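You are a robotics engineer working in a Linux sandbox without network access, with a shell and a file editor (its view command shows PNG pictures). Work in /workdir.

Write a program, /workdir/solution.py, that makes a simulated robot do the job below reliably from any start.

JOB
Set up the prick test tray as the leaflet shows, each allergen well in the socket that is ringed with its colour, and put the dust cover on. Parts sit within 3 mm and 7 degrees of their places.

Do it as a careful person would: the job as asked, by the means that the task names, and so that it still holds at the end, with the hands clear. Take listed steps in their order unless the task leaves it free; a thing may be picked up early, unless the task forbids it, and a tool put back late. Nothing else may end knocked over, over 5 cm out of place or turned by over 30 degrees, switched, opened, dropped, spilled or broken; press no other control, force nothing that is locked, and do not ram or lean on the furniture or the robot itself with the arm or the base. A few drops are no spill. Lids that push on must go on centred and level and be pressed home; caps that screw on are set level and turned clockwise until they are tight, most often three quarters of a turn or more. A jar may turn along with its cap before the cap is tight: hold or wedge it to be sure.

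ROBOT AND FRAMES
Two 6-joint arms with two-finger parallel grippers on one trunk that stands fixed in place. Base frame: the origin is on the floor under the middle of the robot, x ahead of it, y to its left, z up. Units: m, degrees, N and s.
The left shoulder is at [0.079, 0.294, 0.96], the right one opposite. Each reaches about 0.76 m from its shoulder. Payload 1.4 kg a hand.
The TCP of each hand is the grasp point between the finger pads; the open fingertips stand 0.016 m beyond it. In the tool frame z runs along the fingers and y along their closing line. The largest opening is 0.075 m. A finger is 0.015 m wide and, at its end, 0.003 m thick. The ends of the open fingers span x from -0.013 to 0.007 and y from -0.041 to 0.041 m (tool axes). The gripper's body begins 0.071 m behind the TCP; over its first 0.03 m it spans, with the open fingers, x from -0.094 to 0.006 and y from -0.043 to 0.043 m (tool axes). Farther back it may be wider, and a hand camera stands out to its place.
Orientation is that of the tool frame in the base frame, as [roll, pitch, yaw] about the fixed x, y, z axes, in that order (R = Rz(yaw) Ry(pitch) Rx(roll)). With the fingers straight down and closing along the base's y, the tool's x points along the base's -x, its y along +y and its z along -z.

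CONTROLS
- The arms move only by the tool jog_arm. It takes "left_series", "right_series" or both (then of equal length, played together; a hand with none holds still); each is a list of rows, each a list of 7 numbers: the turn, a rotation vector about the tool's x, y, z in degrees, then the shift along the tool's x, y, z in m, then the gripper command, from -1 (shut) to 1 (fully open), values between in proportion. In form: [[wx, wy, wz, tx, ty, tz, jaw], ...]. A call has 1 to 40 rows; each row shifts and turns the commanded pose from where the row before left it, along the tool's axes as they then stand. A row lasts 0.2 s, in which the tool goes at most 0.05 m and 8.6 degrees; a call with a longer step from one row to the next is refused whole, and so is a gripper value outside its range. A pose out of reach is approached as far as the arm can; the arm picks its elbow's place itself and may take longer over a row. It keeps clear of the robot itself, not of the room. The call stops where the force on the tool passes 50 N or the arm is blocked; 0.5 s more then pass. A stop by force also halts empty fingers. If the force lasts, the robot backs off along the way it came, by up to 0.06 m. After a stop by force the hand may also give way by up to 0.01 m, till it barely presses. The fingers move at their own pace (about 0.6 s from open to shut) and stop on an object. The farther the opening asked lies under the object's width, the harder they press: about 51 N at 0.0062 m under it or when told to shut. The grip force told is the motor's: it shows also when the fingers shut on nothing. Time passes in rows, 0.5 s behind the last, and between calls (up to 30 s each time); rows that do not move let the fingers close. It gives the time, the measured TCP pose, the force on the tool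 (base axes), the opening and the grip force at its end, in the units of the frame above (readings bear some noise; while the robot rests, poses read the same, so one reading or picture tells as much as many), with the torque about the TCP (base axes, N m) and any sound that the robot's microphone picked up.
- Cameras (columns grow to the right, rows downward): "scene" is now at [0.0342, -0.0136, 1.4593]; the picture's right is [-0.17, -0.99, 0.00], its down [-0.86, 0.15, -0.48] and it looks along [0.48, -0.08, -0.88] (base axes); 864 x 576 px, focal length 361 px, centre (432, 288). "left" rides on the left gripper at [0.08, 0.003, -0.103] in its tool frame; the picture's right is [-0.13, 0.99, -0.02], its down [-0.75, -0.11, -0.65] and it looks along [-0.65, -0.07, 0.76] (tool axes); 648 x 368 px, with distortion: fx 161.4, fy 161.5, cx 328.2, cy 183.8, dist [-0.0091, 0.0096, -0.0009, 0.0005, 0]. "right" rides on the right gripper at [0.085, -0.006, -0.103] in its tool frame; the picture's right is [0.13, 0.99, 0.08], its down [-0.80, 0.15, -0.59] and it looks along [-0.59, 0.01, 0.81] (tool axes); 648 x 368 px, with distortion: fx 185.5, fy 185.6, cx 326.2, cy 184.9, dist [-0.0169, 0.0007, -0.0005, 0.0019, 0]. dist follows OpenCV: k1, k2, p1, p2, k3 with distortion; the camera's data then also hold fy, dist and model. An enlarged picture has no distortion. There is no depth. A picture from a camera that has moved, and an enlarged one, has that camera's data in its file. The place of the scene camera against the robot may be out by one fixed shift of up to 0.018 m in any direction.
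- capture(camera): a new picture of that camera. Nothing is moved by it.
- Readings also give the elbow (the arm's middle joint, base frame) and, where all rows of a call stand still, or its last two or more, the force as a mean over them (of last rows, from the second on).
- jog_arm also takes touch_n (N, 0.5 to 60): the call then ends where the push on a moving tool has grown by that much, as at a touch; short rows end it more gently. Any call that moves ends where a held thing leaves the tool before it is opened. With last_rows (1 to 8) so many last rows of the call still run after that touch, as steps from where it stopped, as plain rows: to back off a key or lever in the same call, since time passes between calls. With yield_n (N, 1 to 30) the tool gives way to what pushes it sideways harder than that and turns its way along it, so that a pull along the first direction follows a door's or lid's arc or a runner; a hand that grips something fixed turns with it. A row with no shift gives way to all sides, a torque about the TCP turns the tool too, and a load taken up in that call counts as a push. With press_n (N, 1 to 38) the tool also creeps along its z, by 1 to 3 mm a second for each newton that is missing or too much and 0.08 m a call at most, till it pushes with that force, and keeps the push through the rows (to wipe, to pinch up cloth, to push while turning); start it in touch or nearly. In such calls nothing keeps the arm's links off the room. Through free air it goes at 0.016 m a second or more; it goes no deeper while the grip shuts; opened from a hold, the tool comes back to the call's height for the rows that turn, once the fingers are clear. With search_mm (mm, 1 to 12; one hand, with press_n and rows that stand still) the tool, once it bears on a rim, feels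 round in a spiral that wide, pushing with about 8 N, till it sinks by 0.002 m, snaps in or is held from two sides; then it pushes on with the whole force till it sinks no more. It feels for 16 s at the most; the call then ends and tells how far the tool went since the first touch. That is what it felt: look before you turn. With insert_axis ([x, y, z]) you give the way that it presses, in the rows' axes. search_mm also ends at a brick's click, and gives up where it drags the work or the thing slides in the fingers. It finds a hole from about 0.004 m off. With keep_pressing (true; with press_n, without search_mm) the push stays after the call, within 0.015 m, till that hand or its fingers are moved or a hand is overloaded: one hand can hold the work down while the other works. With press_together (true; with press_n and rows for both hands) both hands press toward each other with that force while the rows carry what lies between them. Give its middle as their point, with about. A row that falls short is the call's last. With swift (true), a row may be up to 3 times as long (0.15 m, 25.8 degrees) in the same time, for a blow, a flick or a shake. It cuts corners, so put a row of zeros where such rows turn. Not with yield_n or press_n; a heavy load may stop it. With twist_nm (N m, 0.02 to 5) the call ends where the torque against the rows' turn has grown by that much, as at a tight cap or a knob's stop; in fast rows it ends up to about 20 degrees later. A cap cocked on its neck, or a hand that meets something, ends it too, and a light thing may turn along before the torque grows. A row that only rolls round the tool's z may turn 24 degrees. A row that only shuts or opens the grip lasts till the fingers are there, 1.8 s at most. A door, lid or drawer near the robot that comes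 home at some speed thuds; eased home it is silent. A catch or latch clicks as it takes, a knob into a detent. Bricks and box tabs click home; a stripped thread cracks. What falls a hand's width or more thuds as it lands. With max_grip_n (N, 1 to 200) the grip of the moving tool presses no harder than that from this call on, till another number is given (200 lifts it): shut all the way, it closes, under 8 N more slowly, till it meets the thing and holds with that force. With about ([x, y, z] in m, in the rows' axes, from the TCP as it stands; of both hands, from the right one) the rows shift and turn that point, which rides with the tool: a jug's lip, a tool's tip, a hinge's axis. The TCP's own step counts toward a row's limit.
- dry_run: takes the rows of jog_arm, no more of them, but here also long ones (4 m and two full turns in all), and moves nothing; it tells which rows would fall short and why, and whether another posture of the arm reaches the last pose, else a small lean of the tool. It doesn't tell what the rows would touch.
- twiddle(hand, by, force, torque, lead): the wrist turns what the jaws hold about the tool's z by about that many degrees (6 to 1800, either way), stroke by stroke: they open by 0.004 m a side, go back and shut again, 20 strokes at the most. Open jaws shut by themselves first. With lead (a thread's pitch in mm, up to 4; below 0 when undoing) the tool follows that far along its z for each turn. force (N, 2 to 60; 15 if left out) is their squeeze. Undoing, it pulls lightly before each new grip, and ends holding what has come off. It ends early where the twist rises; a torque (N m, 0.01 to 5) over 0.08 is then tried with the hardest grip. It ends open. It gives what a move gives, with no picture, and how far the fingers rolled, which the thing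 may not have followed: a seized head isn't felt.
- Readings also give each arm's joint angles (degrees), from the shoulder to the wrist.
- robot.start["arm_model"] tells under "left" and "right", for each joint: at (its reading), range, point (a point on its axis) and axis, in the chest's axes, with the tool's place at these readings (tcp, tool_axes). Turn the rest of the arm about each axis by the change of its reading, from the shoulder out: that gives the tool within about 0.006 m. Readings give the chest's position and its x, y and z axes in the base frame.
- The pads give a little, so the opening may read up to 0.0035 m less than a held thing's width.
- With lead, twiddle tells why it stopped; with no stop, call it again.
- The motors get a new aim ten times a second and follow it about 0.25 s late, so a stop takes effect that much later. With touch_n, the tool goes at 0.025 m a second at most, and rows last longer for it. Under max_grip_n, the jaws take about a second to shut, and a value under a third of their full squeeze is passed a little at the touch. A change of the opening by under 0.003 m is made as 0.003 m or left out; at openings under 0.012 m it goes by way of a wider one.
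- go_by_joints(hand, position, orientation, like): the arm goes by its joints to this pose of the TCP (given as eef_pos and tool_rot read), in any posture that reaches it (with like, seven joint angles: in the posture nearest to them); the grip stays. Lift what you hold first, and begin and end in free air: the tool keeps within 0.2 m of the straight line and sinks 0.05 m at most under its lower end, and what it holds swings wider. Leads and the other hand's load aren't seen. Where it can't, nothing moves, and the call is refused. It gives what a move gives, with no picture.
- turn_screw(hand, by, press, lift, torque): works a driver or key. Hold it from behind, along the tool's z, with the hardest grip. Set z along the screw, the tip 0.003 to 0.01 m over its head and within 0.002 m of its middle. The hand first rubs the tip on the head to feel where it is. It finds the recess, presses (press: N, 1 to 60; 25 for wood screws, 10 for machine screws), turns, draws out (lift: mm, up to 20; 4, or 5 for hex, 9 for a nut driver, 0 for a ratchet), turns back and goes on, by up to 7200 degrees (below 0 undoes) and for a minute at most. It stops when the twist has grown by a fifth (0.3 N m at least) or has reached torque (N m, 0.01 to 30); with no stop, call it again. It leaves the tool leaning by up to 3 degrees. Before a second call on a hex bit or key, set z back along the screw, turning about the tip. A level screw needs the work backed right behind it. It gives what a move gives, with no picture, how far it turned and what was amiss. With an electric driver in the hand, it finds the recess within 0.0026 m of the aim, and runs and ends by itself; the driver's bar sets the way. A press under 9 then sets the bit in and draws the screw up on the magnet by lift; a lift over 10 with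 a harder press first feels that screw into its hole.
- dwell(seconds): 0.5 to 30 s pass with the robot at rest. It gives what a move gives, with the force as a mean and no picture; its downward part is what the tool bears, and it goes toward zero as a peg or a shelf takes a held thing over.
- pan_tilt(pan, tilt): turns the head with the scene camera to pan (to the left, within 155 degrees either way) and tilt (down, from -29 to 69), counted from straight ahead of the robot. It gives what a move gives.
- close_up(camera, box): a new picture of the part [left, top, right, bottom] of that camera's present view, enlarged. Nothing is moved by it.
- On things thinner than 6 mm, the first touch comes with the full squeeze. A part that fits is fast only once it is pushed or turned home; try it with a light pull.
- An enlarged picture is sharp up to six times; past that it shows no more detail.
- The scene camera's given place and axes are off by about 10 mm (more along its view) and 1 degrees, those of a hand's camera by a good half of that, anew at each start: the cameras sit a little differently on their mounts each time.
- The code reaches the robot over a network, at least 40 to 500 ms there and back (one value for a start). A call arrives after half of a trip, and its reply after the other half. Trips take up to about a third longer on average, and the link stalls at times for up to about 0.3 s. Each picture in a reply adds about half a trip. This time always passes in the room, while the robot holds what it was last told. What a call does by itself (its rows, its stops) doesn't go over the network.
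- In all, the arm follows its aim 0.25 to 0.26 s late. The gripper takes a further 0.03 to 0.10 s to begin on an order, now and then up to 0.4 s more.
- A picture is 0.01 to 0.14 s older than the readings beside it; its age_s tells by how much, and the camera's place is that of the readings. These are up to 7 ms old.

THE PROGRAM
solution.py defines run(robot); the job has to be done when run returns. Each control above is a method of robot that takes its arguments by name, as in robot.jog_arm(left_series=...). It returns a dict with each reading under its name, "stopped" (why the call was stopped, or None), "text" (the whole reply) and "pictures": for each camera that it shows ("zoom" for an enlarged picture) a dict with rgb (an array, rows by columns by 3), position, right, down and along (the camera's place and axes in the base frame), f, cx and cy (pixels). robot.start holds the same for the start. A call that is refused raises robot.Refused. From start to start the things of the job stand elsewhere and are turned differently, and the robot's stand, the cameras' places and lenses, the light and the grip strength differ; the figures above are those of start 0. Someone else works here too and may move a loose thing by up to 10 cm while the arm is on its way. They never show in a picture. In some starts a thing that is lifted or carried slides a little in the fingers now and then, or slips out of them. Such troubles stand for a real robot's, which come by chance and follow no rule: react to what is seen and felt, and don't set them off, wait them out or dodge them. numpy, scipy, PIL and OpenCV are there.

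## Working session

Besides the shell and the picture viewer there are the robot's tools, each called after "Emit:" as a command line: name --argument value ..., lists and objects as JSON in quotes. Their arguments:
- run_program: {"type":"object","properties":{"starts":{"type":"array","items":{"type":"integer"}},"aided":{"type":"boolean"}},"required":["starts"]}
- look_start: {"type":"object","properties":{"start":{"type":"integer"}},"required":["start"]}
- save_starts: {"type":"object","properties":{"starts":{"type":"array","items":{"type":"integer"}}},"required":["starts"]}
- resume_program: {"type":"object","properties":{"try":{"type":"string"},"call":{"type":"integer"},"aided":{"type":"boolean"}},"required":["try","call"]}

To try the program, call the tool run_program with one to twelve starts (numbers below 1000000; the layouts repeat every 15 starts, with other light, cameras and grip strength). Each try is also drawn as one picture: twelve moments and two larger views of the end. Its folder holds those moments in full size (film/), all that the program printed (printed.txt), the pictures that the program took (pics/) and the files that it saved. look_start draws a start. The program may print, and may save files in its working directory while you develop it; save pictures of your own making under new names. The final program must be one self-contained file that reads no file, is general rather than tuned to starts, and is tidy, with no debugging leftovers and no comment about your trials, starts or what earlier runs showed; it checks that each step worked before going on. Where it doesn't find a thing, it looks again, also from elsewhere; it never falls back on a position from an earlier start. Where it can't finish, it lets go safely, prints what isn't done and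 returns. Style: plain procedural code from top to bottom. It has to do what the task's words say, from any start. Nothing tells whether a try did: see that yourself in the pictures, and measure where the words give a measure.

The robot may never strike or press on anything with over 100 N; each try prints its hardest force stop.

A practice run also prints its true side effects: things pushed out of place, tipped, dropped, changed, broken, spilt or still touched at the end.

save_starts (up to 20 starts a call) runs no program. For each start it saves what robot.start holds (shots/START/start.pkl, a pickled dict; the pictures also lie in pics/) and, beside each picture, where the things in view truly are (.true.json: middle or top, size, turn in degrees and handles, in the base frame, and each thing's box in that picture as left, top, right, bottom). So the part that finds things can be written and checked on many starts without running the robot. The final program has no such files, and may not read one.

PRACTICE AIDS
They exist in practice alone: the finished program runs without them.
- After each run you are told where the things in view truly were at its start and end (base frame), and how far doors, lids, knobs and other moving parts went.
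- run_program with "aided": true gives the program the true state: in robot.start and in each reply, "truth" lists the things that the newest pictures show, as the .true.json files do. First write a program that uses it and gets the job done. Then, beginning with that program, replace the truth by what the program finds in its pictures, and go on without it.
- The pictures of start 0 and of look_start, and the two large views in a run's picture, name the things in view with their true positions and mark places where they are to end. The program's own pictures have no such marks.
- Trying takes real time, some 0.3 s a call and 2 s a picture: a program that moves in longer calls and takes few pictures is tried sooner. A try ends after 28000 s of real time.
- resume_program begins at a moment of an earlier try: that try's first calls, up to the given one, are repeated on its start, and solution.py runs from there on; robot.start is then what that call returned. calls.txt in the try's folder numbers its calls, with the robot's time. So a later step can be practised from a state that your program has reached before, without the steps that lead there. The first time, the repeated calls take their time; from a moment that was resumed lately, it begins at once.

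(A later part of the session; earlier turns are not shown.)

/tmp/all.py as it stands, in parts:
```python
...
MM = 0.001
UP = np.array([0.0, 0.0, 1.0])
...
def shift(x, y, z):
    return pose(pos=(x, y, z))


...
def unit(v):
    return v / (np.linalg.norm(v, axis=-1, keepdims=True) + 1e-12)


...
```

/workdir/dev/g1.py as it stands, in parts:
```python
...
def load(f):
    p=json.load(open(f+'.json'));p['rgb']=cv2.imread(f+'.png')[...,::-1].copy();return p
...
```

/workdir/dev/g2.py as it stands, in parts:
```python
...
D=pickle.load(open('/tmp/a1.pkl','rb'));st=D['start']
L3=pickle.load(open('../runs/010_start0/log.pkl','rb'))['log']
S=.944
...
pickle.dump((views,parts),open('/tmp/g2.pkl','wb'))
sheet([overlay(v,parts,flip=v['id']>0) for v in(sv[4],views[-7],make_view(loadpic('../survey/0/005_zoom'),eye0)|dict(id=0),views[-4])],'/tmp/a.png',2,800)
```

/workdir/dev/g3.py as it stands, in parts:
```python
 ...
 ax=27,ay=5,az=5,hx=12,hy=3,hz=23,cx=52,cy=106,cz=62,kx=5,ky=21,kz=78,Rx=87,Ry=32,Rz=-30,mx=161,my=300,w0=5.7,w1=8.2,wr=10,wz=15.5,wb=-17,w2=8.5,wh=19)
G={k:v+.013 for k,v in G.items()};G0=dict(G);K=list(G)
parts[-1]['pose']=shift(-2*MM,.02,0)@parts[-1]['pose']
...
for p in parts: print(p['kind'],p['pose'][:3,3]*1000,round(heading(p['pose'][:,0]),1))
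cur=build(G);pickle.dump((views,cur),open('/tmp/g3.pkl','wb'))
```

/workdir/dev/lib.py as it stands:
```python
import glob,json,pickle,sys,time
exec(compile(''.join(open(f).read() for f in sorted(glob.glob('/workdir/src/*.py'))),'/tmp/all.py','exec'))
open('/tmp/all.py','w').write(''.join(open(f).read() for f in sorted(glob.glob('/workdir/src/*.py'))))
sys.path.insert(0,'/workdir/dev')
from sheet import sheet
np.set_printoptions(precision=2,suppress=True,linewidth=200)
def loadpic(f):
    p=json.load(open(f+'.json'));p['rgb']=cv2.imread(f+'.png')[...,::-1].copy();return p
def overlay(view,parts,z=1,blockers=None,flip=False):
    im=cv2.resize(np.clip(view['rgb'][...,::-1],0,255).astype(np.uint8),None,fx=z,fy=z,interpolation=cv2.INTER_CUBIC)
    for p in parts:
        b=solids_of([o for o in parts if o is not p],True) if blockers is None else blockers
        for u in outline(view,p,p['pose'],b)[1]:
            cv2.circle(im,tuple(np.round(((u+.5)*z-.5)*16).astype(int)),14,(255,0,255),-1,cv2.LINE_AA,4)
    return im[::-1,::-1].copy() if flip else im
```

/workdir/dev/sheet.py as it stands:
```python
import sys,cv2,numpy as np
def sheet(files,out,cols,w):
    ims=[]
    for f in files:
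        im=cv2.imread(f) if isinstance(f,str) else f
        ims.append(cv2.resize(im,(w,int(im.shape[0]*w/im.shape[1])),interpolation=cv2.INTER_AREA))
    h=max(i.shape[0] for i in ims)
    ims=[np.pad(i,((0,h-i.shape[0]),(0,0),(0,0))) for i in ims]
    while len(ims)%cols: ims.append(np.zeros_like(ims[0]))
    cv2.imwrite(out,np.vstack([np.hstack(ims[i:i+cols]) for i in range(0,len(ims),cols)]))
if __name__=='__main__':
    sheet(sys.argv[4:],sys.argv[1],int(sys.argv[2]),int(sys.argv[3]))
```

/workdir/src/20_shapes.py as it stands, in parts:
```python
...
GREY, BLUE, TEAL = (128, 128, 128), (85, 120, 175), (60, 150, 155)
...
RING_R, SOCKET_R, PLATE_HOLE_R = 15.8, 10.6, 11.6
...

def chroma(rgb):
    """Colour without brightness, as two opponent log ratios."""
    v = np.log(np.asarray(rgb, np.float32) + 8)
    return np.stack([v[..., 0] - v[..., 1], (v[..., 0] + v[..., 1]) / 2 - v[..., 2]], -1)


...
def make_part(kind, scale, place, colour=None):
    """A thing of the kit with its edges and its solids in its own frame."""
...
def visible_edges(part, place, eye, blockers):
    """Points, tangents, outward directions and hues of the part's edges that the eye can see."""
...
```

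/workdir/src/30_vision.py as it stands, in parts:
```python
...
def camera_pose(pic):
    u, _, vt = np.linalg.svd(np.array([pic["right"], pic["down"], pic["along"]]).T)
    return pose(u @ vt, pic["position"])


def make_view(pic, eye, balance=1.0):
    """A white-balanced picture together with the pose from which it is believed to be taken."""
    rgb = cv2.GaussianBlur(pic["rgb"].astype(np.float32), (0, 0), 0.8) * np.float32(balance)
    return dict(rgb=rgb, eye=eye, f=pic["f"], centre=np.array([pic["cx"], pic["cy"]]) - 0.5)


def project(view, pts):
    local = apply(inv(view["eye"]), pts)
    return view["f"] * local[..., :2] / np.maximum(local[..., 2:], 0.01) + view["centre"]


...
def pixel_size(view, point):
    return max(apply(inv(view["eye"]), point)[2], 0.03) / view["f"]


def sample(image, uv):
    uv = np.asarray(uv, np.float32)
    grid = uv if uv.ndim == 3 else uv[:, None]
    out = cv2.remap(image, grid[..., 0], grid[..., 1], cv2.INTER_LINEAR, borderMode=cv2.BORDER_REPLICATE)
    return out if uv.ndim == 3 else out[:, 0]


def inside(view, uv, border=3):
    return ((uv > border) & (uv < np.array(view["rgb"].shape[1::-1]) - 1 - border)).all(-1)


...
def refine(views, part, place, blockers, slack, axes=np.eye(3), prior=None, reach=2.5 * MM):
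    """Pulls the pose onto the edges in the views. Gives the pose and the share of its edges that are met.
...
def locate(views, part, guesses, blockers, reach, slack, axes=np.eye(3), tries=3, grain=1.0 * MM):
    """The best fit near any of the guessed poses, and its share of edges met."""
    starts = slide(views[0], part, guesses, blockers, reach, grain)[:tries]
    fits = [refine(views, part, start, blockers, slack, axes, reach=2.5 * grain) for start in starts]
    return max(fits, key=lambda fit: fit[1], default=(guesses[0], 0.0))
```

```bash
cd /workdir/dev && sed -i 's/G={k:v+.013 for k,v in G.items()}/G={k:v+.013+.0007*i for i,(k,v) in enumerate(G.items())}/' g3.py && time python3 g3.py
```

```text
{'bx': 48.0, 'by': 101.9, 'lz': -8.8, 'lx': 53.8, 'ly': 107.9, 'tz': -19.5, 'ry': 94.0, 'rx': 35.8, 'rw': 4.8, 'rz': 7.3, 'ring': 15.8, 'px': 41.8, 'py': 99.0, 'pt': -0.0, 'ty': 96.1, 'tx': 15.5, 'tw': 2.8, 'th': 21.6, 'hole': 10.9, 'ax': 26.7, 'ay': 4.8, 'az': 0.2, 'hx': 11.6, 'hy': 2.4, 'hz': 20.7, 'cx': 51.9, 'cy': 105.9, 'cz': 65.7, 'kx': 4.8, 'ky': 21.6, 'kz': 84.4, 'Rx': 89.9, 'Ry': 31.8, 'Rz': -25.9, 'mx': 164.0, 'my': 299.6, 'w0': 6.3, 'w1': 6.6, 'wr': 9.7, 'wz': 20.6, 'wb': -19.0, 'w2': 8.1, 'wh': 20.2}
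{'tray': 0.9, 0: 0.87, 'plate': 0.89, 'applicator': 0.79, 'rack': 0.89, 'well': 0.55, 'mat': 0.76, 2: 0.73, 3: 0.64, 4: 0.73, 'cover': 0.79, 5: 0.87, 6: 0.84, 7: 0.92, 8: 0.76, 9: 0.93, 10: 0.75, 11: 0.89, 12: 0.87, 13: 0.91, 14: 0.8, 15: 0.78, 16: 0.87, 24: 0.83, 25: 0.81, 26: 0.71, 27: 0.84, 28: 0.8, 29: 0.89, 30: 0.85, 31: 0.72}
tray [-0.  0.  0.] -0.0
plate [-138.64    5.26   -4.44] -10.9
applicator [-131.88 -155.14    9.35] 90.1
applicator [ -95.85 -155.12    9.3 ] 90.1
applicator [ -59.89 -155.11    9.24] 90.1
applicator [ -23.89 -155.07    9.18] 90.1
applicator [  12.1  -155.05    9.19] 90.2
rack [ -59.89 -154.94    3.62] 0.1
cover [ -39.78 -257.    -22.31] 90.0
well [ 34.98 148.79  -2.07] -9.4
well [-244.07  -66.87   -9.89] -8.0
mat [-60.26 -14.9  -22.32] 0.0
real	0m17.564s
user	0m32.752s
sys	0m0.906s
```

```bash
cd /workdir && python3 - <<'E'
s=open('src/20_shapes.py').read()
a=s.index('RING_R,');b=s.index('def chroma')
s=s[:a]+'''RING_R, PLATE_HOLE_R = 15.8, 10.9
WELL_PROFILE = [(5.0, 15.0), (5.7, 19.0), (8.2, 19.0), (10.0, 15.5), (10.0, -17.0), (8.5, -19.0), (0.0, -19.0)]
# Blocks of each part: middle x and y, half sizes in x and y, bottom, top, colour.
BLOCKS = dict(
    tray=[(0, 0, 48, 101.9, -8.8, 0, GREY), (0, 0, 53.8, 107.9, -19.5, -8.8, GREY),
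          (0, 94, 35.8, 4.8, 0, 7.3, GREY), (0, -94, 35.8, 4.8, 0, 7.3, GREY)],
    plate=[(0, 0, 41.8, 99, -6, 0, BLUE), (0, 96, 15.6, 2.8, 0, 21.7, BLUE), (0, -96, 15.6, 2.8, 0, 21.7, BLUE)],
    applicator=[(0, 0, 26.7, 4.8, 0, 5.8, TEAL), (0, 0, 11.7, 2.4, 5.8, 26.4, TEAL),
                (20, 0, 2, 2, -22, 0, TEAL), (-20, 0, 2, 2, -22, 0, TEAL)],
    cover=[(0, 0, 51.9, 105.9, 0, 65.7, GREY), (0, 0, 4.8, 21.6, 65.7, 84.4, BLUE)],
    rack=[(0, 0, 89.9, 31.8, -26, 0, GREY)],
    mat=[(0, 0, 164, 299.6, -8, 0, GREY)])


'''+s[b:]
open('src/20_shapes.py','w').write(s)
E
cd dev && cat > g4.py <<'E'
from lib import *
views,parts=pickle.load(open('/tmp/g3.pkl','rb'))
red=parts[9]['pose'].copy();red[2,3]=-.0223+.019
ims=[]
def face(v,T):
    c=T[:3,3];d=unit(v['eye'][:3,3]-c);r=unit(np.cross(UP,d));u=np.cross(d,r)
    A,B=np.meshgrid(np.arange(-16,16,.1),np.arange(26,-26,-.1))
    im=sample(v['rgb'],project(v,c+(A[...,None]*r+B[...,None]*u)*MM))[...,::-1];im=(255*(np.clip(im,0,255)/255)**.7).astype(np.uint8).copy()
    p=make_part('well',1,T,'red');pts=visible_edges(p,T,v['eye'][:3,3],[])[0];e=v['eye'][:3,3]
    q=e+(pts-e)*(((c-e)@d)/((pts-e)@d))[:,None]-c
    for a,b in zip(q@r/MM,q@u/MM): cv2.circle(im,(int((a+16)*10),int((26-b)*10)),1,(255,255,0),-1)
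    cv2.putText(im,'%.0f'%np.degrees(np.arcsin(d[2])),(5,20),0,.6,(0,0,0));return im
cand=sorted([v for v in views if inside(v,project(v,red[:3,3]),30)],key=lambda v:pixel_size(v,red[:3,3]))
for v in cand[:4]:
    T=refine([v],make_part('well',1,red,'red'),red,[],[.1,.1,.1,1,1,.05])[0];print((T-red)[:3,3]*1000);ims.append(face(v,T))
e=[e for e in pickle.load(open('../runs/010_start0/log.pkl','rb'))['log'] if e['tag']=='w'][0]
C=camera_pose(e['pic']);C[:3,3]/=.944;v=make_view(e['pic'],C);p=make_part('well',1,None,'brown')
T,sc=locate([v],p,[shift(*np.array([.306,-.134,.754+z])/.944) for z in(0,.005,-.005)],[],.02,[.5,.5,.1,20,20,20]);print(sc);ims.append(face(v,T))
cv2.imwrite('/tmp/a.png',np.hstack(ims))
E
python3 g4.py
```

```text
[-0.05 -0.15 -0.  ]
[ 0.03 -0.12  0.  ]
[ 0.25 -0.03  0.  ]
[-0.    0.04  0.  ]
0.6076384715028257
```

View /tmp/a.png

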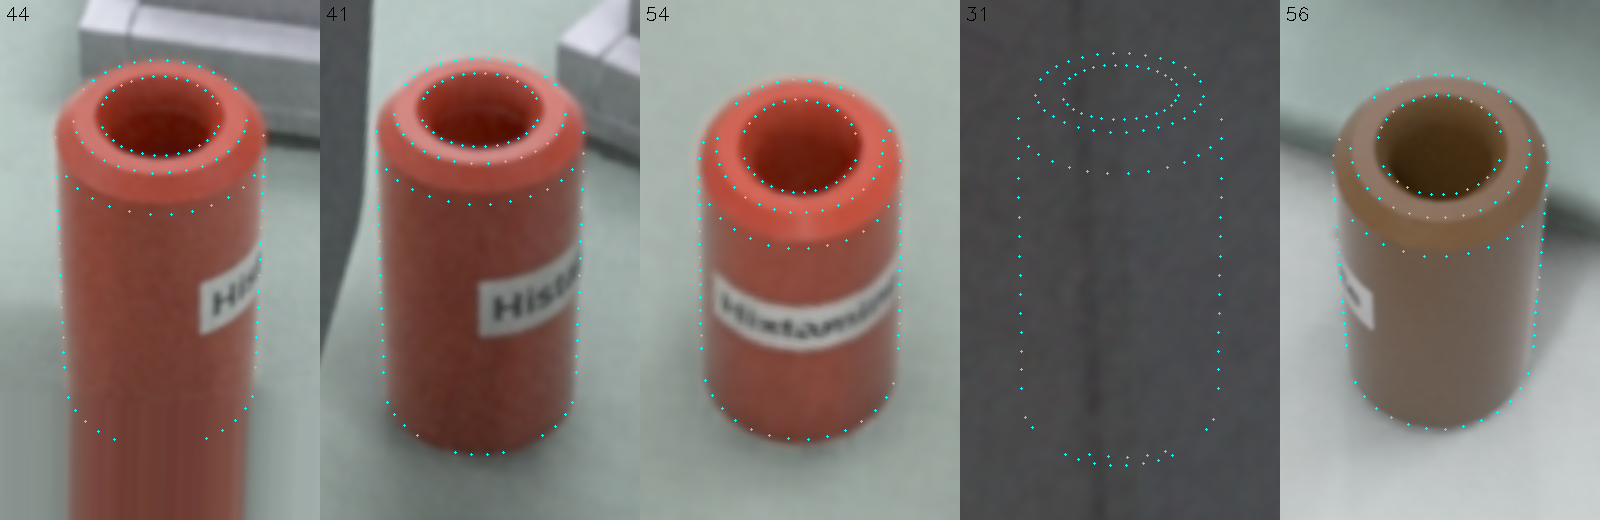

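```bash
cd /workdir && ls -la . src dev
```

```text
.:
total 52
drwxr-xr-x  9 agent agent 4096 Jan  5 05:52 .
drwxr-xr-x 22 root  root  4096 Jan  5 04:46 ..
drwxr-xr-x  2 agent agent 4096 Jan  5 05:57 dev
drwxr-xr-x  2 agent agent 4096 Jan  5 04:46 pics
drwxr-xr-x 24 agent agent 4096 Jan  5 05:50 runs
drwxr-xr-x 29 agent agent 4096 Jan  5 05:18 shots
-rw-r--r--  1 agent agent 5193 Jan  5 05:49 solution.py
drwxr-xr-x  2 agent agent 4096 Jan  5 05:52 src
drwxr-xr-x  3 agent agent 4096 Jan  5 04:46 start0
drwxr-xr-x 17 agent agent 4096 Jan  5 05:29 survey

dev:
total 68
drwxr-xr-x 2 agent agent 4096 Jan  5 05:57 .
drwxr-xr-x 9 agent agent 4096 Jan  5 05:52 ..
-rw-r--r-- 1 agent agent 1209 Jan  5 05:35 a1.py
-rw-r--r-- 1 agent agent 2185 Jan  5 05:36 a2.py
-rw-r--r-- 1 agent agent 1140 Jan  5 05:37 a3.py
-rw-r--r-- 1 agent agent  922 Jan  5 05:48 a4.py
-rw-r--r-- 1 agent agent 3590 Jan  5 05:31 exp1.py
-rw-r--r-- 1 agent agent 1412 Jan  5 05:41 exp2.py
-rw-r--r-- 1 agent agent 2260 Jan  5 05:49 exp3.py
-rw-r--r-- 1 agent agent 1744 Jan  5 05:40 g1.py
-rw-r--r-- 1 agent agent 2588 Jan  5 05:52 g2.py
-rw-r--r-- 1 agent agent 3688 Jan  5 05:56 g3.py
-rw-r--r-- 1 agent agent 1380 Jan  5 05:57 g4.py
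-rw-r--r-- 1 agent agent 2933 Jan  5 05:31 kin.py
-rw-r--r-- 1 agent agent  955 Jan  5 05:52 lib.py
-rw-r--r-- 1 agent agent  583 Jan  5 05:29 sheet.py
-rw-r--r-- 1 agent agent 3520 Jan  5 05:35 v0.py

src:
total 32
drwxr-xr-x 2 agent agent 4096 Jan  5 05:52 .
drwxr-xr-x 9 agent agent 4096 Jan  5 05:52 ..
-rw-r--r-- 1 agent agent 1786 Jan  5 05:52 10_base.py
-rw-r--r-- 1 agent agent 7061 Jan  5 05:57 20_shapes.py
-rw-r--r-- 1 agent agent 8284 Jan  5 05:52 30_vision.py
```

```bash
cd /workdir && cat src/10_base.py src/20_shapes.py
```

```text
"""Sets up the prick test tray: wells by colour, guide plate, twin applicators, dust cover.

Poses are 4 x 4 matrices in the base frame, in metres. The shapes of the kit are given in millimetres at
its nominal size; its true scale, all places and the errors of arms and cameras are measured in each run.
"""
import itertools

import cv2
import numpy as np
from scipy.optimize import least_squares, linear_sum_assignment
from scipy.spatial import ConvexHull
from scipy.spatial.transform import Rotation

MM = 0.001
UP = np.array([0.0, 0.0, 1.0])


# ---------------------------------------------------------------- poses

def pose(rot=np.eye(3), pos=(0, 0, 0)):
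    out = np.eye(4)
    out[:3, :3] = rot
    out[:3, 3] = pos
    return out


def shift(x, y, z):
    return pose(pos=(x, y, z))


def turn(vec):
    return cv2.Rodrigues(np.array(vec, float))[0]


def turn_vec(rot):
    return Rotation.from_matrix(rot[..., :3, :3]).as_rotvec()


def spin(degrees, axis=UP):
    return pose(turn(np.radians(degrees) * np.array(axis)))


def inv(t):
    return pose(t[:3, :3].T, -t[:3, :3].T @ t[:3, 3])


def apply(t, pts):
    return np.asarray(pts) @ t[:3, :3].T + t[:3, 3]


def unit(v):
    return v / (np.linalg.norm(v, axis=-1, keepdims=True) + 1e-12)


def nudged(t, step):
    """The pose turned about its own origin by step[:3] and shifted by step[3:], in base axes."""
    return pose(turn(step[:3]) @ t[:3, :3], t[:3, 3] + step[3:])


def offset(a, b):
    """The step that nudges pose a to pose b."""
    return np.r_[turn_vec(b[:3, :3] @ a[:3, :3].T), b[:3, 3] - a[:3, 3]]


def heading(v):
    return np.degrees(np.arctan2(v[1], v[0]))


def wrapped(degrees):
    return (degrees + 180) % 360 - 180


def tilt_of(t):
    return np.degrees(np.arccos(np.clip(t[2, 2], -1, 1)))


# ---------------------------------------------------------------- shapes

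WELL_COLOURS = dict(red=(175, 50, 48), brown=(125, 80, 55), green=(60, 140, 78), orange=(225, 130, 55),
                    black=(55, 55, 55), white=(218, 218, 218), blue=(55, 90, 185), yellow=(230, 205, 60),
                    pink=(228, 145, 175), purple=(125, 70, 160))
GREY, BLUE, TEAL = (128, 128, 128), (85, 120, 175), (60, 150, 155)
SOCKETS = [(x, y) for x in (20, -20) for y in (72, 36, 0, -36, -72)]
RING_R, PLATE_HOLE_R = 15.8, 10.9
WELL_PROFILE = [(5.0, 15.0), (5.7, 19.0), (8.2, 19.0), (10.0, 15.5), (10.0, -17.0), (8.5, -19.0), (0.0, -19.0)]
# Blocks of each part: middle x and y, half sizes in x and y, bottom, top, colour.
BLOCKS = dict(
    tray=[(0, 0, 48, 101.9, -8.8, 0, GREY), (0, 0, 53.8, 107.9, -19.5, -8.8, GREY),
          (0, 94, 35.8, 4.8, 0, 7.3, GREY), (0, -94, 35.8, 4.8, 0, 7.3, GREY)],
    plate=[(0, 0, 41.8, 99, -6, 0, BLUE), (0, 96, 15.6, 2.8, 0, 21.7, BLUE), (0, -96, 15.6, 2.8, 0, 21.7, BLUE)],
    applicator=[(0, 0, 26.7, 4.8, 0, 5.8, TEAL), (0, 0, 11.7, 2.4, 5.8, 26.4, TEAL),
                (20, 0, 2, 2, -22, 0, TEAL), (-20, 0, 2, 2, -22, 0, TEAL)],
    cover=[(0, 0, 51.9, 105.9, 0, 65.7, GREY), (0, 0, 4.8, 21.6, 65.7, 84.4, BLUE)],
    rack=[(0, 0, 89.9, 31.8, -26, 0, GREY)],
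    mat=[(0, 0, 164, 299.6, -8, 0, GREY)])


def chroma(rgb):
    """Colour without brightness, as two opponent log ratios."""
    v = np.log(np.asarray(rgb, np.float32) + 8)
    return np.stack([v[..., 0] - v[..., 1], (v[..., 0] + v[..., 1]) / 2 - v[..., 2]], -1)


def hue_of(rgb):
    """Direction of the chroma, fading to zero for grey."""
    c = chroma(rgb)
    return c / np.sqrt((c * c).sum(-1, keepdims=True) + 0.06)


def planes_of(corners):
    """A convex solid as rows (normal, offset); points inside it lie below all of them."""
    planes = ConvexHull(corners).equations
    return planes[np.unique(planes.round(5), axis=0, return_index=True)[1]]


def placed(planes, t):
    return planes @ inv(t)


def block_corners(x, y, half_x, half_y, low, high):
    return np.array(list(itertools.product((x - half_x, x + half_x), (y - half_y, y + half_y), (low, high))), float)


def spokes(count):
    a = (np.arange(count) + 0.5) * 2 * np.pi / count
    return np.c_[np.cos(a), np.sin(a), np.zeros(count)]


def edge_rows(points, tangent, face_a, face_b, colour):
    """Edge samples, one a row: point, tangent, the normals of the two faces that meet there, hue."""
    return np.hstack([points] + [np.broadcast_to(v, (len(points), np.shape(v)[-1]))
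                                 for v in (tangent, face_a, face_b, hue_of(colour))])


def block_edges(block, spacing):
    corners = block_corners(*block[:6])
    middle, half, axes = corners.mean(0), np.ptp(corners, axis=0) / 2, np.eye(3)
    rows = []
    for k, sign_a, sign_b in itertools.product(range(3), (-1, 1), (-1, 1)):
        count = int(min(2 * half[k] / spacing, 6 + half[k] / spacing))
        along = ((np.arange(count) + 0.5) * 2 / max(count, 1) - 1) * (half[k] - 1)
        a, b = sign_a * axes[k - 1], sign_b * axes[k - 2]
        rows.append(edge_rows(middle + (a + b) * half + along[:, None] * axes[k], axes[k], a, b, block[6]))
    return rows


def circle_edges(centre, radius, face_a, face_b, colour, count):
    """A level circle; the faces' normals are given as (outward, up)."""
    out = spokes(count)
    return edge_rows(out * radius + centre, np.cross(UP, out),
                     unit(out * face_a[0] + UP * face_a[1]), unit(out * face_b[0] + UP * face_b[1]), colour)


def make_part(kind, scale, place, colour=None):
    """A thing of the kit with its edges and its solids in its own frame."""
    if kind == "well":
        faces = [(a[1] - b[1], b[0] - a[0]) for a, b in zip(WELL_PROFILE, WELL_PROFILE[1:])]
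        rows = [circle_edges((0, 0, z), r, a, b, WELL_COLOURS.get(colour, GREY), 32)
                for (r, z), a, b in zip(WELL_PROFILE[1:], faces, faces[1:])]
        corners = [np.vstack([spokes(12) * r + UP * z for r, z in WELL_PROFILE[2:-1]])]
    else:
        spacing = dict(tray=8, plate=5, applicator=2, cover=3, rack=6, mat=14)[kind]
        rows = [row for block in BLOCKS[kind] for row in block_edges(block, spacing)]
        corners = [block_corners(*block[:6]) for block in BLOCKS[kind]]
    if kind == "tray":
        rows += [circle_edges((x, y, 0), RING_R, (0.1, 1), (0.1, 1), WELL_COLOURS.get(name, GREY), 24)
                 for (x, y), name in zip(SOCKETS, colour or [None] * 10) if name != "white"]
    if kind == "plate":
        rows += [circle_edges((x, y, 0), PLATE_HOLE_R, (-0.1, 1), (-0.1, 1), BLUE, 20) for x, y in SOCKETS]
    edges = np.vstack(rows)
    edges[:, :3] *= scale * MM
    corners = [c * scale * MM for c in corners]
    return dict(kind=kind, colour=colour, pose=place, mm=scale * MM, edges=edges, corners=np.vstack(corners),
                solids=[planes_of(c) for c in corners])


def solids_of(parts, opaque=False):
    """The parts' solids in the base frame; with opaque, without the clear shell of the cover."""
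    return [placed(planes, part["pose"]) for part in parts
            for planes in part["solids"][int(opaque and part["kind"] == "cover"):]]


def hidden(eye, pts, solids, margin):
    """Which points have one of the solids, grown by the margin, between them and the eye."""
    out = np.zeros(len(pts), bool)
    for planes in solids:
        at_eye = planes[:, :3] @ eye + planes[:, 3] - margin
        rate = (pts - eye) @ planes[:, :3].T + 1e-12
        cross = -at_eye / rate
        enter = np.where(rate < 0, cross, 0).max(1)
        leave = np.where(rate > 0, cross, 1).min(1)
        out |= (enter < np.minimum(leave, 1)) & (leave > 0)
    return out


def visible_edges(part, place, eye, blockers):
    """Points, tangents, outward directions and hues of the part's edges that the eye can see."""
    edges, mm = part["edges"], part["mm"]
    local = apply(inv(place), eye)
    view = unit(local - edges[:, :3])
    facing = np.sort([(edges[:, k:k + 3] * view).sum(1) for k in (6, 9)], axis=0)
    edges = edges[(facing[1] > 0.1) & ((facing[0] < 0.02) | (facing[0] > 0.25))]
    edges = edges[~hidden(local, edges[:, :3], part["solids"], -0.3 * MM)]
    if part["kind"] == "well" and np.hypot(*local[:2]) > 15 * mm:
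        towards, spread = np.arctan2(local[1], local[0]), np.arccos(10 * mm / np.hypot(*local[:2]))
        heights = np.linspace(-15, 14, 14)[:, None] * UP
        for out in [np.array([np.cos(a), np.sin(a), 0]) for a in (towards - spread, towards + spread)]:
            colour = WELL_COLOURS.get(part["colour"], GREY)
            edges = np.vstack([edges, edge_rows((out * 10 + heights) * mm, UP, out, out, colour)])
    outward = edges[:, 6:9] + edges[:, 9:12]
    flat = (edges[:, 6:9] == edges[:, 9:12]).all(1)
    outward[flat, 2] = 0
    pts, rot = apply(place, edges[:, :3]), place[:3, :3]
    seen = ~hidden(eye, pts + unit(eye - pts) * 4 * MM, blockers, 1.0 * MM)
    return pts[seen], edges[seen, 3:6] @ rot.T, outward[seen] @ rot.T, edges[seen, 12:]
```

```bash
cd /workdir && cat src/30_vision.py dev/lib.py dev/kin.py
```

```text
# ---------------------------------------------------------------- fitting shapes to pictures

def camera_pose(pic):
    u, _, vt = np.linalg.svd(np.array([pic["right"], pic["down"], pic["along"]]).T)
    return pose(u @ vt, pic["position"])


def make_view(pic, eye, balance=1.0):
    """A white-balanced picture together with the pose from which it is believed to be taken."""
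    rgb = cv2.GaussianBlur(pic["rgb"].astype(np.float32), (0, 0), 0.8) * np.float32(balance)
    return dict(rgb=rgb, eye=eye, f=pic["f"], centre=np.array([pic["cx"], pic["cy"]]) - 0.5)


def project(view, pts):
    local = apply(inv(view["eye"]), pts)
    return view["f"] * local[..., :2] / np.maximum(local[..., 2:], 0.01) + view["centre"]


def rays(view, uv):
    flat = (np.asarray(uv) - view["centre"]) / view["f"]
    return np.concatenate([flat, np.ones_like(flat[..., :1])], -1) @ view["eye"][:3, :3].T


def on_level(view, uv, height):
    way = rays(view, uv)
    return view["eye"][:3, 3] + way * (height - view["eye"][2, 3]) / way[..., 2:]


def pixel_size(view, point):
    return max(apply(inv(view["eye"]), point)[2], 0.03) / view["f"]


def sample(image, uv):
    uv = np.asarray(uv, np.float32)
    grid = uv if uv.ndim == 3 else uv[:, None]
    out = cv2.remap(image, grid[..., 0], grid[..., 1], cv2.INTER_LINEAR, borderMode=cv2.BORDER_REPLICATE)
    return out if uv.ndim == 3 else out[:, 0]


def inside(view, uv, border=3):
    return ((uv > border) & (uv < np.array(view["rgb"].shape[1::-1]) - 1 - border)).all(-1)


def outline(view, part, place, blockers):
    """The part's visible edge samples: points, pixels, outward normals in the picture, hues."""
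    pts, tangents, outward, hues = visible_edges(part, place, view["eye"][:3, 3], blockers)
    uv = project(view, pts)
    normals = unit(project(view, pts + 1e-5 * tangents) - uv)[:, ::-1] * [-1, 1]
    normals[((project(view, pts + 1e-5 * outward) - uv) * normals).sum(1) < 0] *= -1
    keep = inside(view, uv)
    return pts[keep], uv[keep], normals[keep], hues[keep]


def find_edges(view, uv, normals, hues, reach):
    """For each sample, the distance in pixels to the likeliest edge along its normal, and its strength."""
    step = max(0.5, reach / 16)
    steps = np.arange(-reach - step, reach + 1.5 * step, step)
    line = uv[:, None] + steps[:, None] * normals[:, None]
    across, along = normals[:, None], normals[:, None, ::-1] * [-1, 1]
    inner, outer = (sum(sample(view["rgb"], line + side * across + k * along) for k in (-1.5, 0, 1.5)) / 3
                    for side in (-0.8, 0.8))
    level = (inner + outer).mean(1, keepdims=True) / 2 + 25
    strength = np.linalg.norm((outer - inner) / level, axis=2)
    slant = np.linalg.norm((sample(view["rgb"], line + 1.6 * along) - sample(view["rgb"], line - 1.6 * along))
                           / level, axis=2) / 2
    coloured = np.linalg.norm(hues, axis=1, keepdims=True) > 0.3
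    match = (hue_of(sample(view["rgb"], line - 2.5 * across)) * unit(hues)[:, None]).sum(2)
    worth = np.maximum(strength - slant, 0) * np.where(coloured, np.clip(1.6 * match, 0.15, 1), 1)
    peak = (strength[:, 1:-1] >= strength[:, :-2]) & (strength[:, 1:-1] > strength[:, 2:])
    worth = worth[:, 1:-1] * peak
    best = np.argmax(np.sqrt(worth) * np.exp(-0.7 * (steps[1:-1] / reach) ** 2), 1)
    row = np.arange(len(uv))
    a, b, c = (strength[row, best + k] for k in range(3))
    return steps[best + 1] + step * np.clip((a - c) / (2 * (a - 2 * b + c) - 1e-9), -1, 1), worth[row, best]


def edge_planes(view, part, place, blockers, reach):
    """Each edge sample should lie in the plane through the eye and the edge found for it.

    Rows: point, plane normal, plane offset, tolerance, weight."""
    pts, uv, normals, hues = outline(view, part, place, blockers)
    if len(pts) == 0:
        return np.zeros((0, 9))
    size = pixel_size(view, pts.mean(0))
    found, worth = find_edges(view, uv, normals, hues, max(reach / size, 2.0))
    uv = uv + found[:, None] * normals
    planes = unit(np.cross(rays(view, uv), rays(view, uv + normals[:, ::-1] * [-1, 1])))
    tolerance = np.full(len(pts), np.hypot(0.45 * size, 0.15 * MM))
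    return np.c_[pts, planes, planes @ view["eye"][:3, 3], tolerance, np.clip((worth - 0.008) / 0.03, 0, 1)]


def refine(views, part, place, blockers, slack, axes=np.eye(3), prior=None, reach=2.5 * MM):
    """Pulls the pose onto the edges in the views. Gives the pose and the share of its edges that are met.

    slack: how far the pose may be from the prior, in degrees about and millimetres along the given axes."""
    prior = place if prior is None else prior
    stiff = np.kron(np.eye(2), axes.T) / np.r_[np.radians(slack[:3]), np.array(slack[3:]) * MM][:, None]
    stiff = 6 * stiff.T @ stiff
    for share in (1, 0.8, 0.5, 0.4, 0.4):
        rows = np.vstack([edge_planes(view, part, place, blockers, max(reach * share, MM)) for view in views])
        if len(rows) < 12:
            return place, 0.0
        local, planes, (height, tolerance, weight) = apply(inv(place), rows[:, :3]), rows[:, 3:6], rows[:, 6:].T
        for width in (4, 3, 2, 1.5, 1.5):
            pts = apply(place, local)
            miss = ((pts * planes).sum(1) - height) / tolerance
            slope = np.c_[np.cross(pts - place[:3, 3], planes), planes] / tolerance[:, None]
            trust = weight / (1 + (miss / max(1.5, width * share * 1.5)) ** 2) ** 2
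            place = nudged(place, np.linalg.solve((slope.T * trust) @ slope + stiff,
                                                  -(slope.T * trust) @ miss + stiff @ offset(place, prior)))
    return place, float((weight * np.exp(-(miss / 2.5) ** 2)).sum() / (len(rows) + 8))


def features(rgb):
    """Edge direction (as a doubled angle, so without sign) and hue at each pixel."""
    level = np.log(rgb + 25)
    gx, gy = (cv2.Sobel(level, cv2.CV_32F, *order) / 8 for order in ((1, 0), (0, 1)))
    doubled = np.stack([(gx * gx - gy * gy).sum(2), 2 * (gx * gy).sum(2)], -1)
    doubled /= (gx * gx + gy * gy).sum(2)[..., None] + 0.0008
    return np.dstack([cv2.GaussianBlur(doubled, (0, 0), 0.8), hue_of(rgb)]).astype(np.float32)


def stencil(uv, normals, hues):
    """The features that edge samples expect, as a small picture, with the pixel of its top left corner."""
    corner = np.floor(uv.min(0)).astype(int) - 3
    out = np.zeros((*(np.ceil(uv.max(0)).astype(int) + 4 - corner)[::-1], 4), np.float32)
    x, y = np.round(uv - corner).astype(int).T
    np.add.at(out[..., :2], (y, x), np.c_[normals[:, 0] ** 2 - normals[:, 1] ** 2, 2 * normals.prod(1)])
    x, y = np.round(uv - 1.5 * normals - corner).astype(int).T
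    np.add.at(out[..., 2:], (y, x), 0.6 * hues)
    return out / (len(uv) + 20), corner


def slide(view, part, guesses, blockers, reach, grain=1.0 * MM):
    """Slides the outline of each guessed pose over the picture. Gives the best place of each, best first."""
    size = pixel_size(view, guesses[0][:3, 3])
    zoom = min(1.0, size / grain)
    field = features(cv2.resize(view["rgb"], None, fx=zoom, fy=zoom, interpolation=cv2.INTER_AREA))
    span = int(reach / size * zoom) + 1
    field = np.pad(field, ((span + 6, span + 6), (span + 6, span + 6), (0, 0)))
    found = []
    for guess in guesses:
        pts, uv, normals, hues = outline(view, part, guess, blockers)
        if len(pts) < 12:
            continue
        shape, (x, y) = stencil((uv + 0.5) * zoom - 0.5 + 6, normals, hues)
        window = field[y:y + shape.shape[0] + 2 * span, x:x + shape.shape[1] + 2 * span]
        _, score, _, best = cv2.minMaxLoc(cv2.matchTemplate(window, shape, cv2.TM_CCORR))
        step = view["eye"][:3, :2] @ (np.array(best) - span) / zoom * pixel_size(view, pts.mean(0))
        found.append((score, shift(*step) @ guess))
    return [place for _, place in sorted(found, key=lambda item: -item[0])]


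def locate(views, part, guesses, blockers, reach, slack, axes=np.eye(3), tries=3, grain=1.0 * MM):
    """The best fit near any of the guessed poses, and its share of edges met."""
    starts = slide(views[0], part, guesses, blockers, reach, grain)[:tries]
    fits = [refine(views, part, start, blockers, slack, axes, reach=2.5 * grain) for start in starts]
    return max(fits, key=lambda fit: fit[1], default=(guesses[0], 0.0))
import glob,json,pickle,sys,time
exec(compile(''.join(open(f).read() for f in sorted(glob.glob('/workdir/src/*.py'))),'/tmp/all.py','exec'))
open('/tmp/all.py','w').write(''.join(open(f).read() for f in sorted(glob.glob('/workdir/src/*.py'))))
sys.path.insert(0,'/workdir/dev')
from sheet import sheet
np.set_printoptions(precision=2,suppress=True,linewidth=200)
def loadpic(f):
    p=json.load(open(f+'.json'));p['rgb']=cv2.imread(f+'.png')[...,::-1].copy();return p
def overlay(view,parts,z=1,blockers=None,flip=False):
    im=cv2.resize(np.clip(view['rgb'][...,::-1],0,255).astype(np.uint8),None,fx=z,fy=z,interpolation=cv2.INTER_CUBIC)
    for p in parts:
        b=solids_of([o for o in parts if o is not p],True) if blockers is None else blockers
        for u in outline(view,p,p['pose'],b)[1]:
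            cv2.circle(im,tuple(np.round(((u+.5)*z-.5)*16).astype(int)),14,(255,0,255),-1,cv2.LINE_AA,4)
    return im[::-1,::-1].copy() if flip else im
import numpy as np
import cv2
from scipy.spatial.transform import Rotation

JOINTS = [0, 1, 3, 4, 5, 6]


def pose(rot=np.eye(3), pos=(0, 0, 0)):
    out = np.eye(4)
    out[:3, :3] = rot
    out[:3, 3] = pos
    return out


def turn(vec):
    return cv2.Rodrigues(np.asarray(vec, float))[0]


def turn_vec(rot):
    return Rotation.from_matrix(rot).as_rotvec()


def inv(t):
    return pose(t[:3, :3].T, -t[:3, :3].T @ t[:3, 3])


def apply(t, pts):
    return np.asarray(pts) @ t[:3, :3].T + t[:3, 3]


def tool_rot(yaw, lean):
    return turn([0, 0, np.radians(yaw)]) @ turn([0, -np.radians(lean), 0]) @ np.diag([-1.0, 1, -1])


def arm_chain(start, side):
    m = start["arm_model"][side]
    chest = np.array(start["chest position"])
    axes = np.array(m["axis"])[JOINTS]
    u, _, vt = np.linalg.svd(np.array(m["tool_axes"]).T)
    return dict(at=np.radians(m["at"])[JOINTS], range=np.radians(m["range"])[JOINTS],
                point=np.array(m["point"])[JOINTS] + chest, axis=axes / np.linalg.norm(axes, axis=1)[:, None],
                tool=pose(u @ vt, np.array(m["tcp"]) + chest))


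def forward(chain, q):
    t = np.eye(4)
    axes, points = np.zeros((6, 3)), np.zeros((6, 3))
    for i in range(6):
        p = chain["point"][i]
        axes[i], points[i] = t[:3, :3] @ chain["axis"][i], apply(t, p)
        rot = turn(chain["axis"][i] * (q[i] - chain["at"][i]))
        t = t @ pose(rot, p - rot @ p)
    t = t @ chain["tool"]
    return t, np.vstack([np.cross(axes, t[:3, 3] - points).T, axes.T])


def inverse(chain, target, q):
    q = np.array(q, float)
    for _ in range(60):
        t, jac = forward(chain, q)
        err = np.r_[target[:3, 3] - t[:3, 3], turn_vec(target[:3, :3] @ t[:3, :3].T)]
        if np.abs(err).max() < 1e-6:
            return q
        step = np.linalg.solve(jac.T @ jac + 1e-6 * np.eye(6), jac.T @ err)
        q = np.clip(q + step * min(1, 0.4 / np.abs(step).max()), *chain["range"].T)
    return None


def read_pose(r, side):
    return pose(Rotation.from_euler("xyz", r[side + "_tool_rot"], degrees=True).as_matrix(), r[side + "_eef_pos"])


def read_joints(r, side):
    return np.radians(r[side + "_joint angles"])[JOINTS]


def cam_pose(pic):
    u, _, vt = np.linalg.svd(np.array([pic["right"], pic["down"], pic["along"]]).T)
    return pose(u @ vt, pic["position"])


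def project(pic, pts):
    pts = np.asarray(pts)
    return pic["f"] * pts[..., :2] / pts[..., 2:] + [pic["cx"] - 0.5, pic["cy"] - 0.5]


def rows_between(a, b, jaw, step=0.03, ang=7):
    d = inv(a) @ b
    w = turn_vec(d[:3, :3])
    n = int(max(1, np.ceil(np.linalg.norm(d[:3, 3]) / step), np.ceil(np.degrees(np.linalg.norm(w)) / ang)))
    rows, last = [], np.eye(4)
    for i in range(1, n + 1):
        t = pose(turn(w * i / n), d[:3, 3] * i / n)
        s = inv(last) @ t
        rows.append([float(v) for v in (*np.degrees(turn_vec(s[:3, :3])), *s[:3, 3], jaw)])
        last = t
    return rows
```

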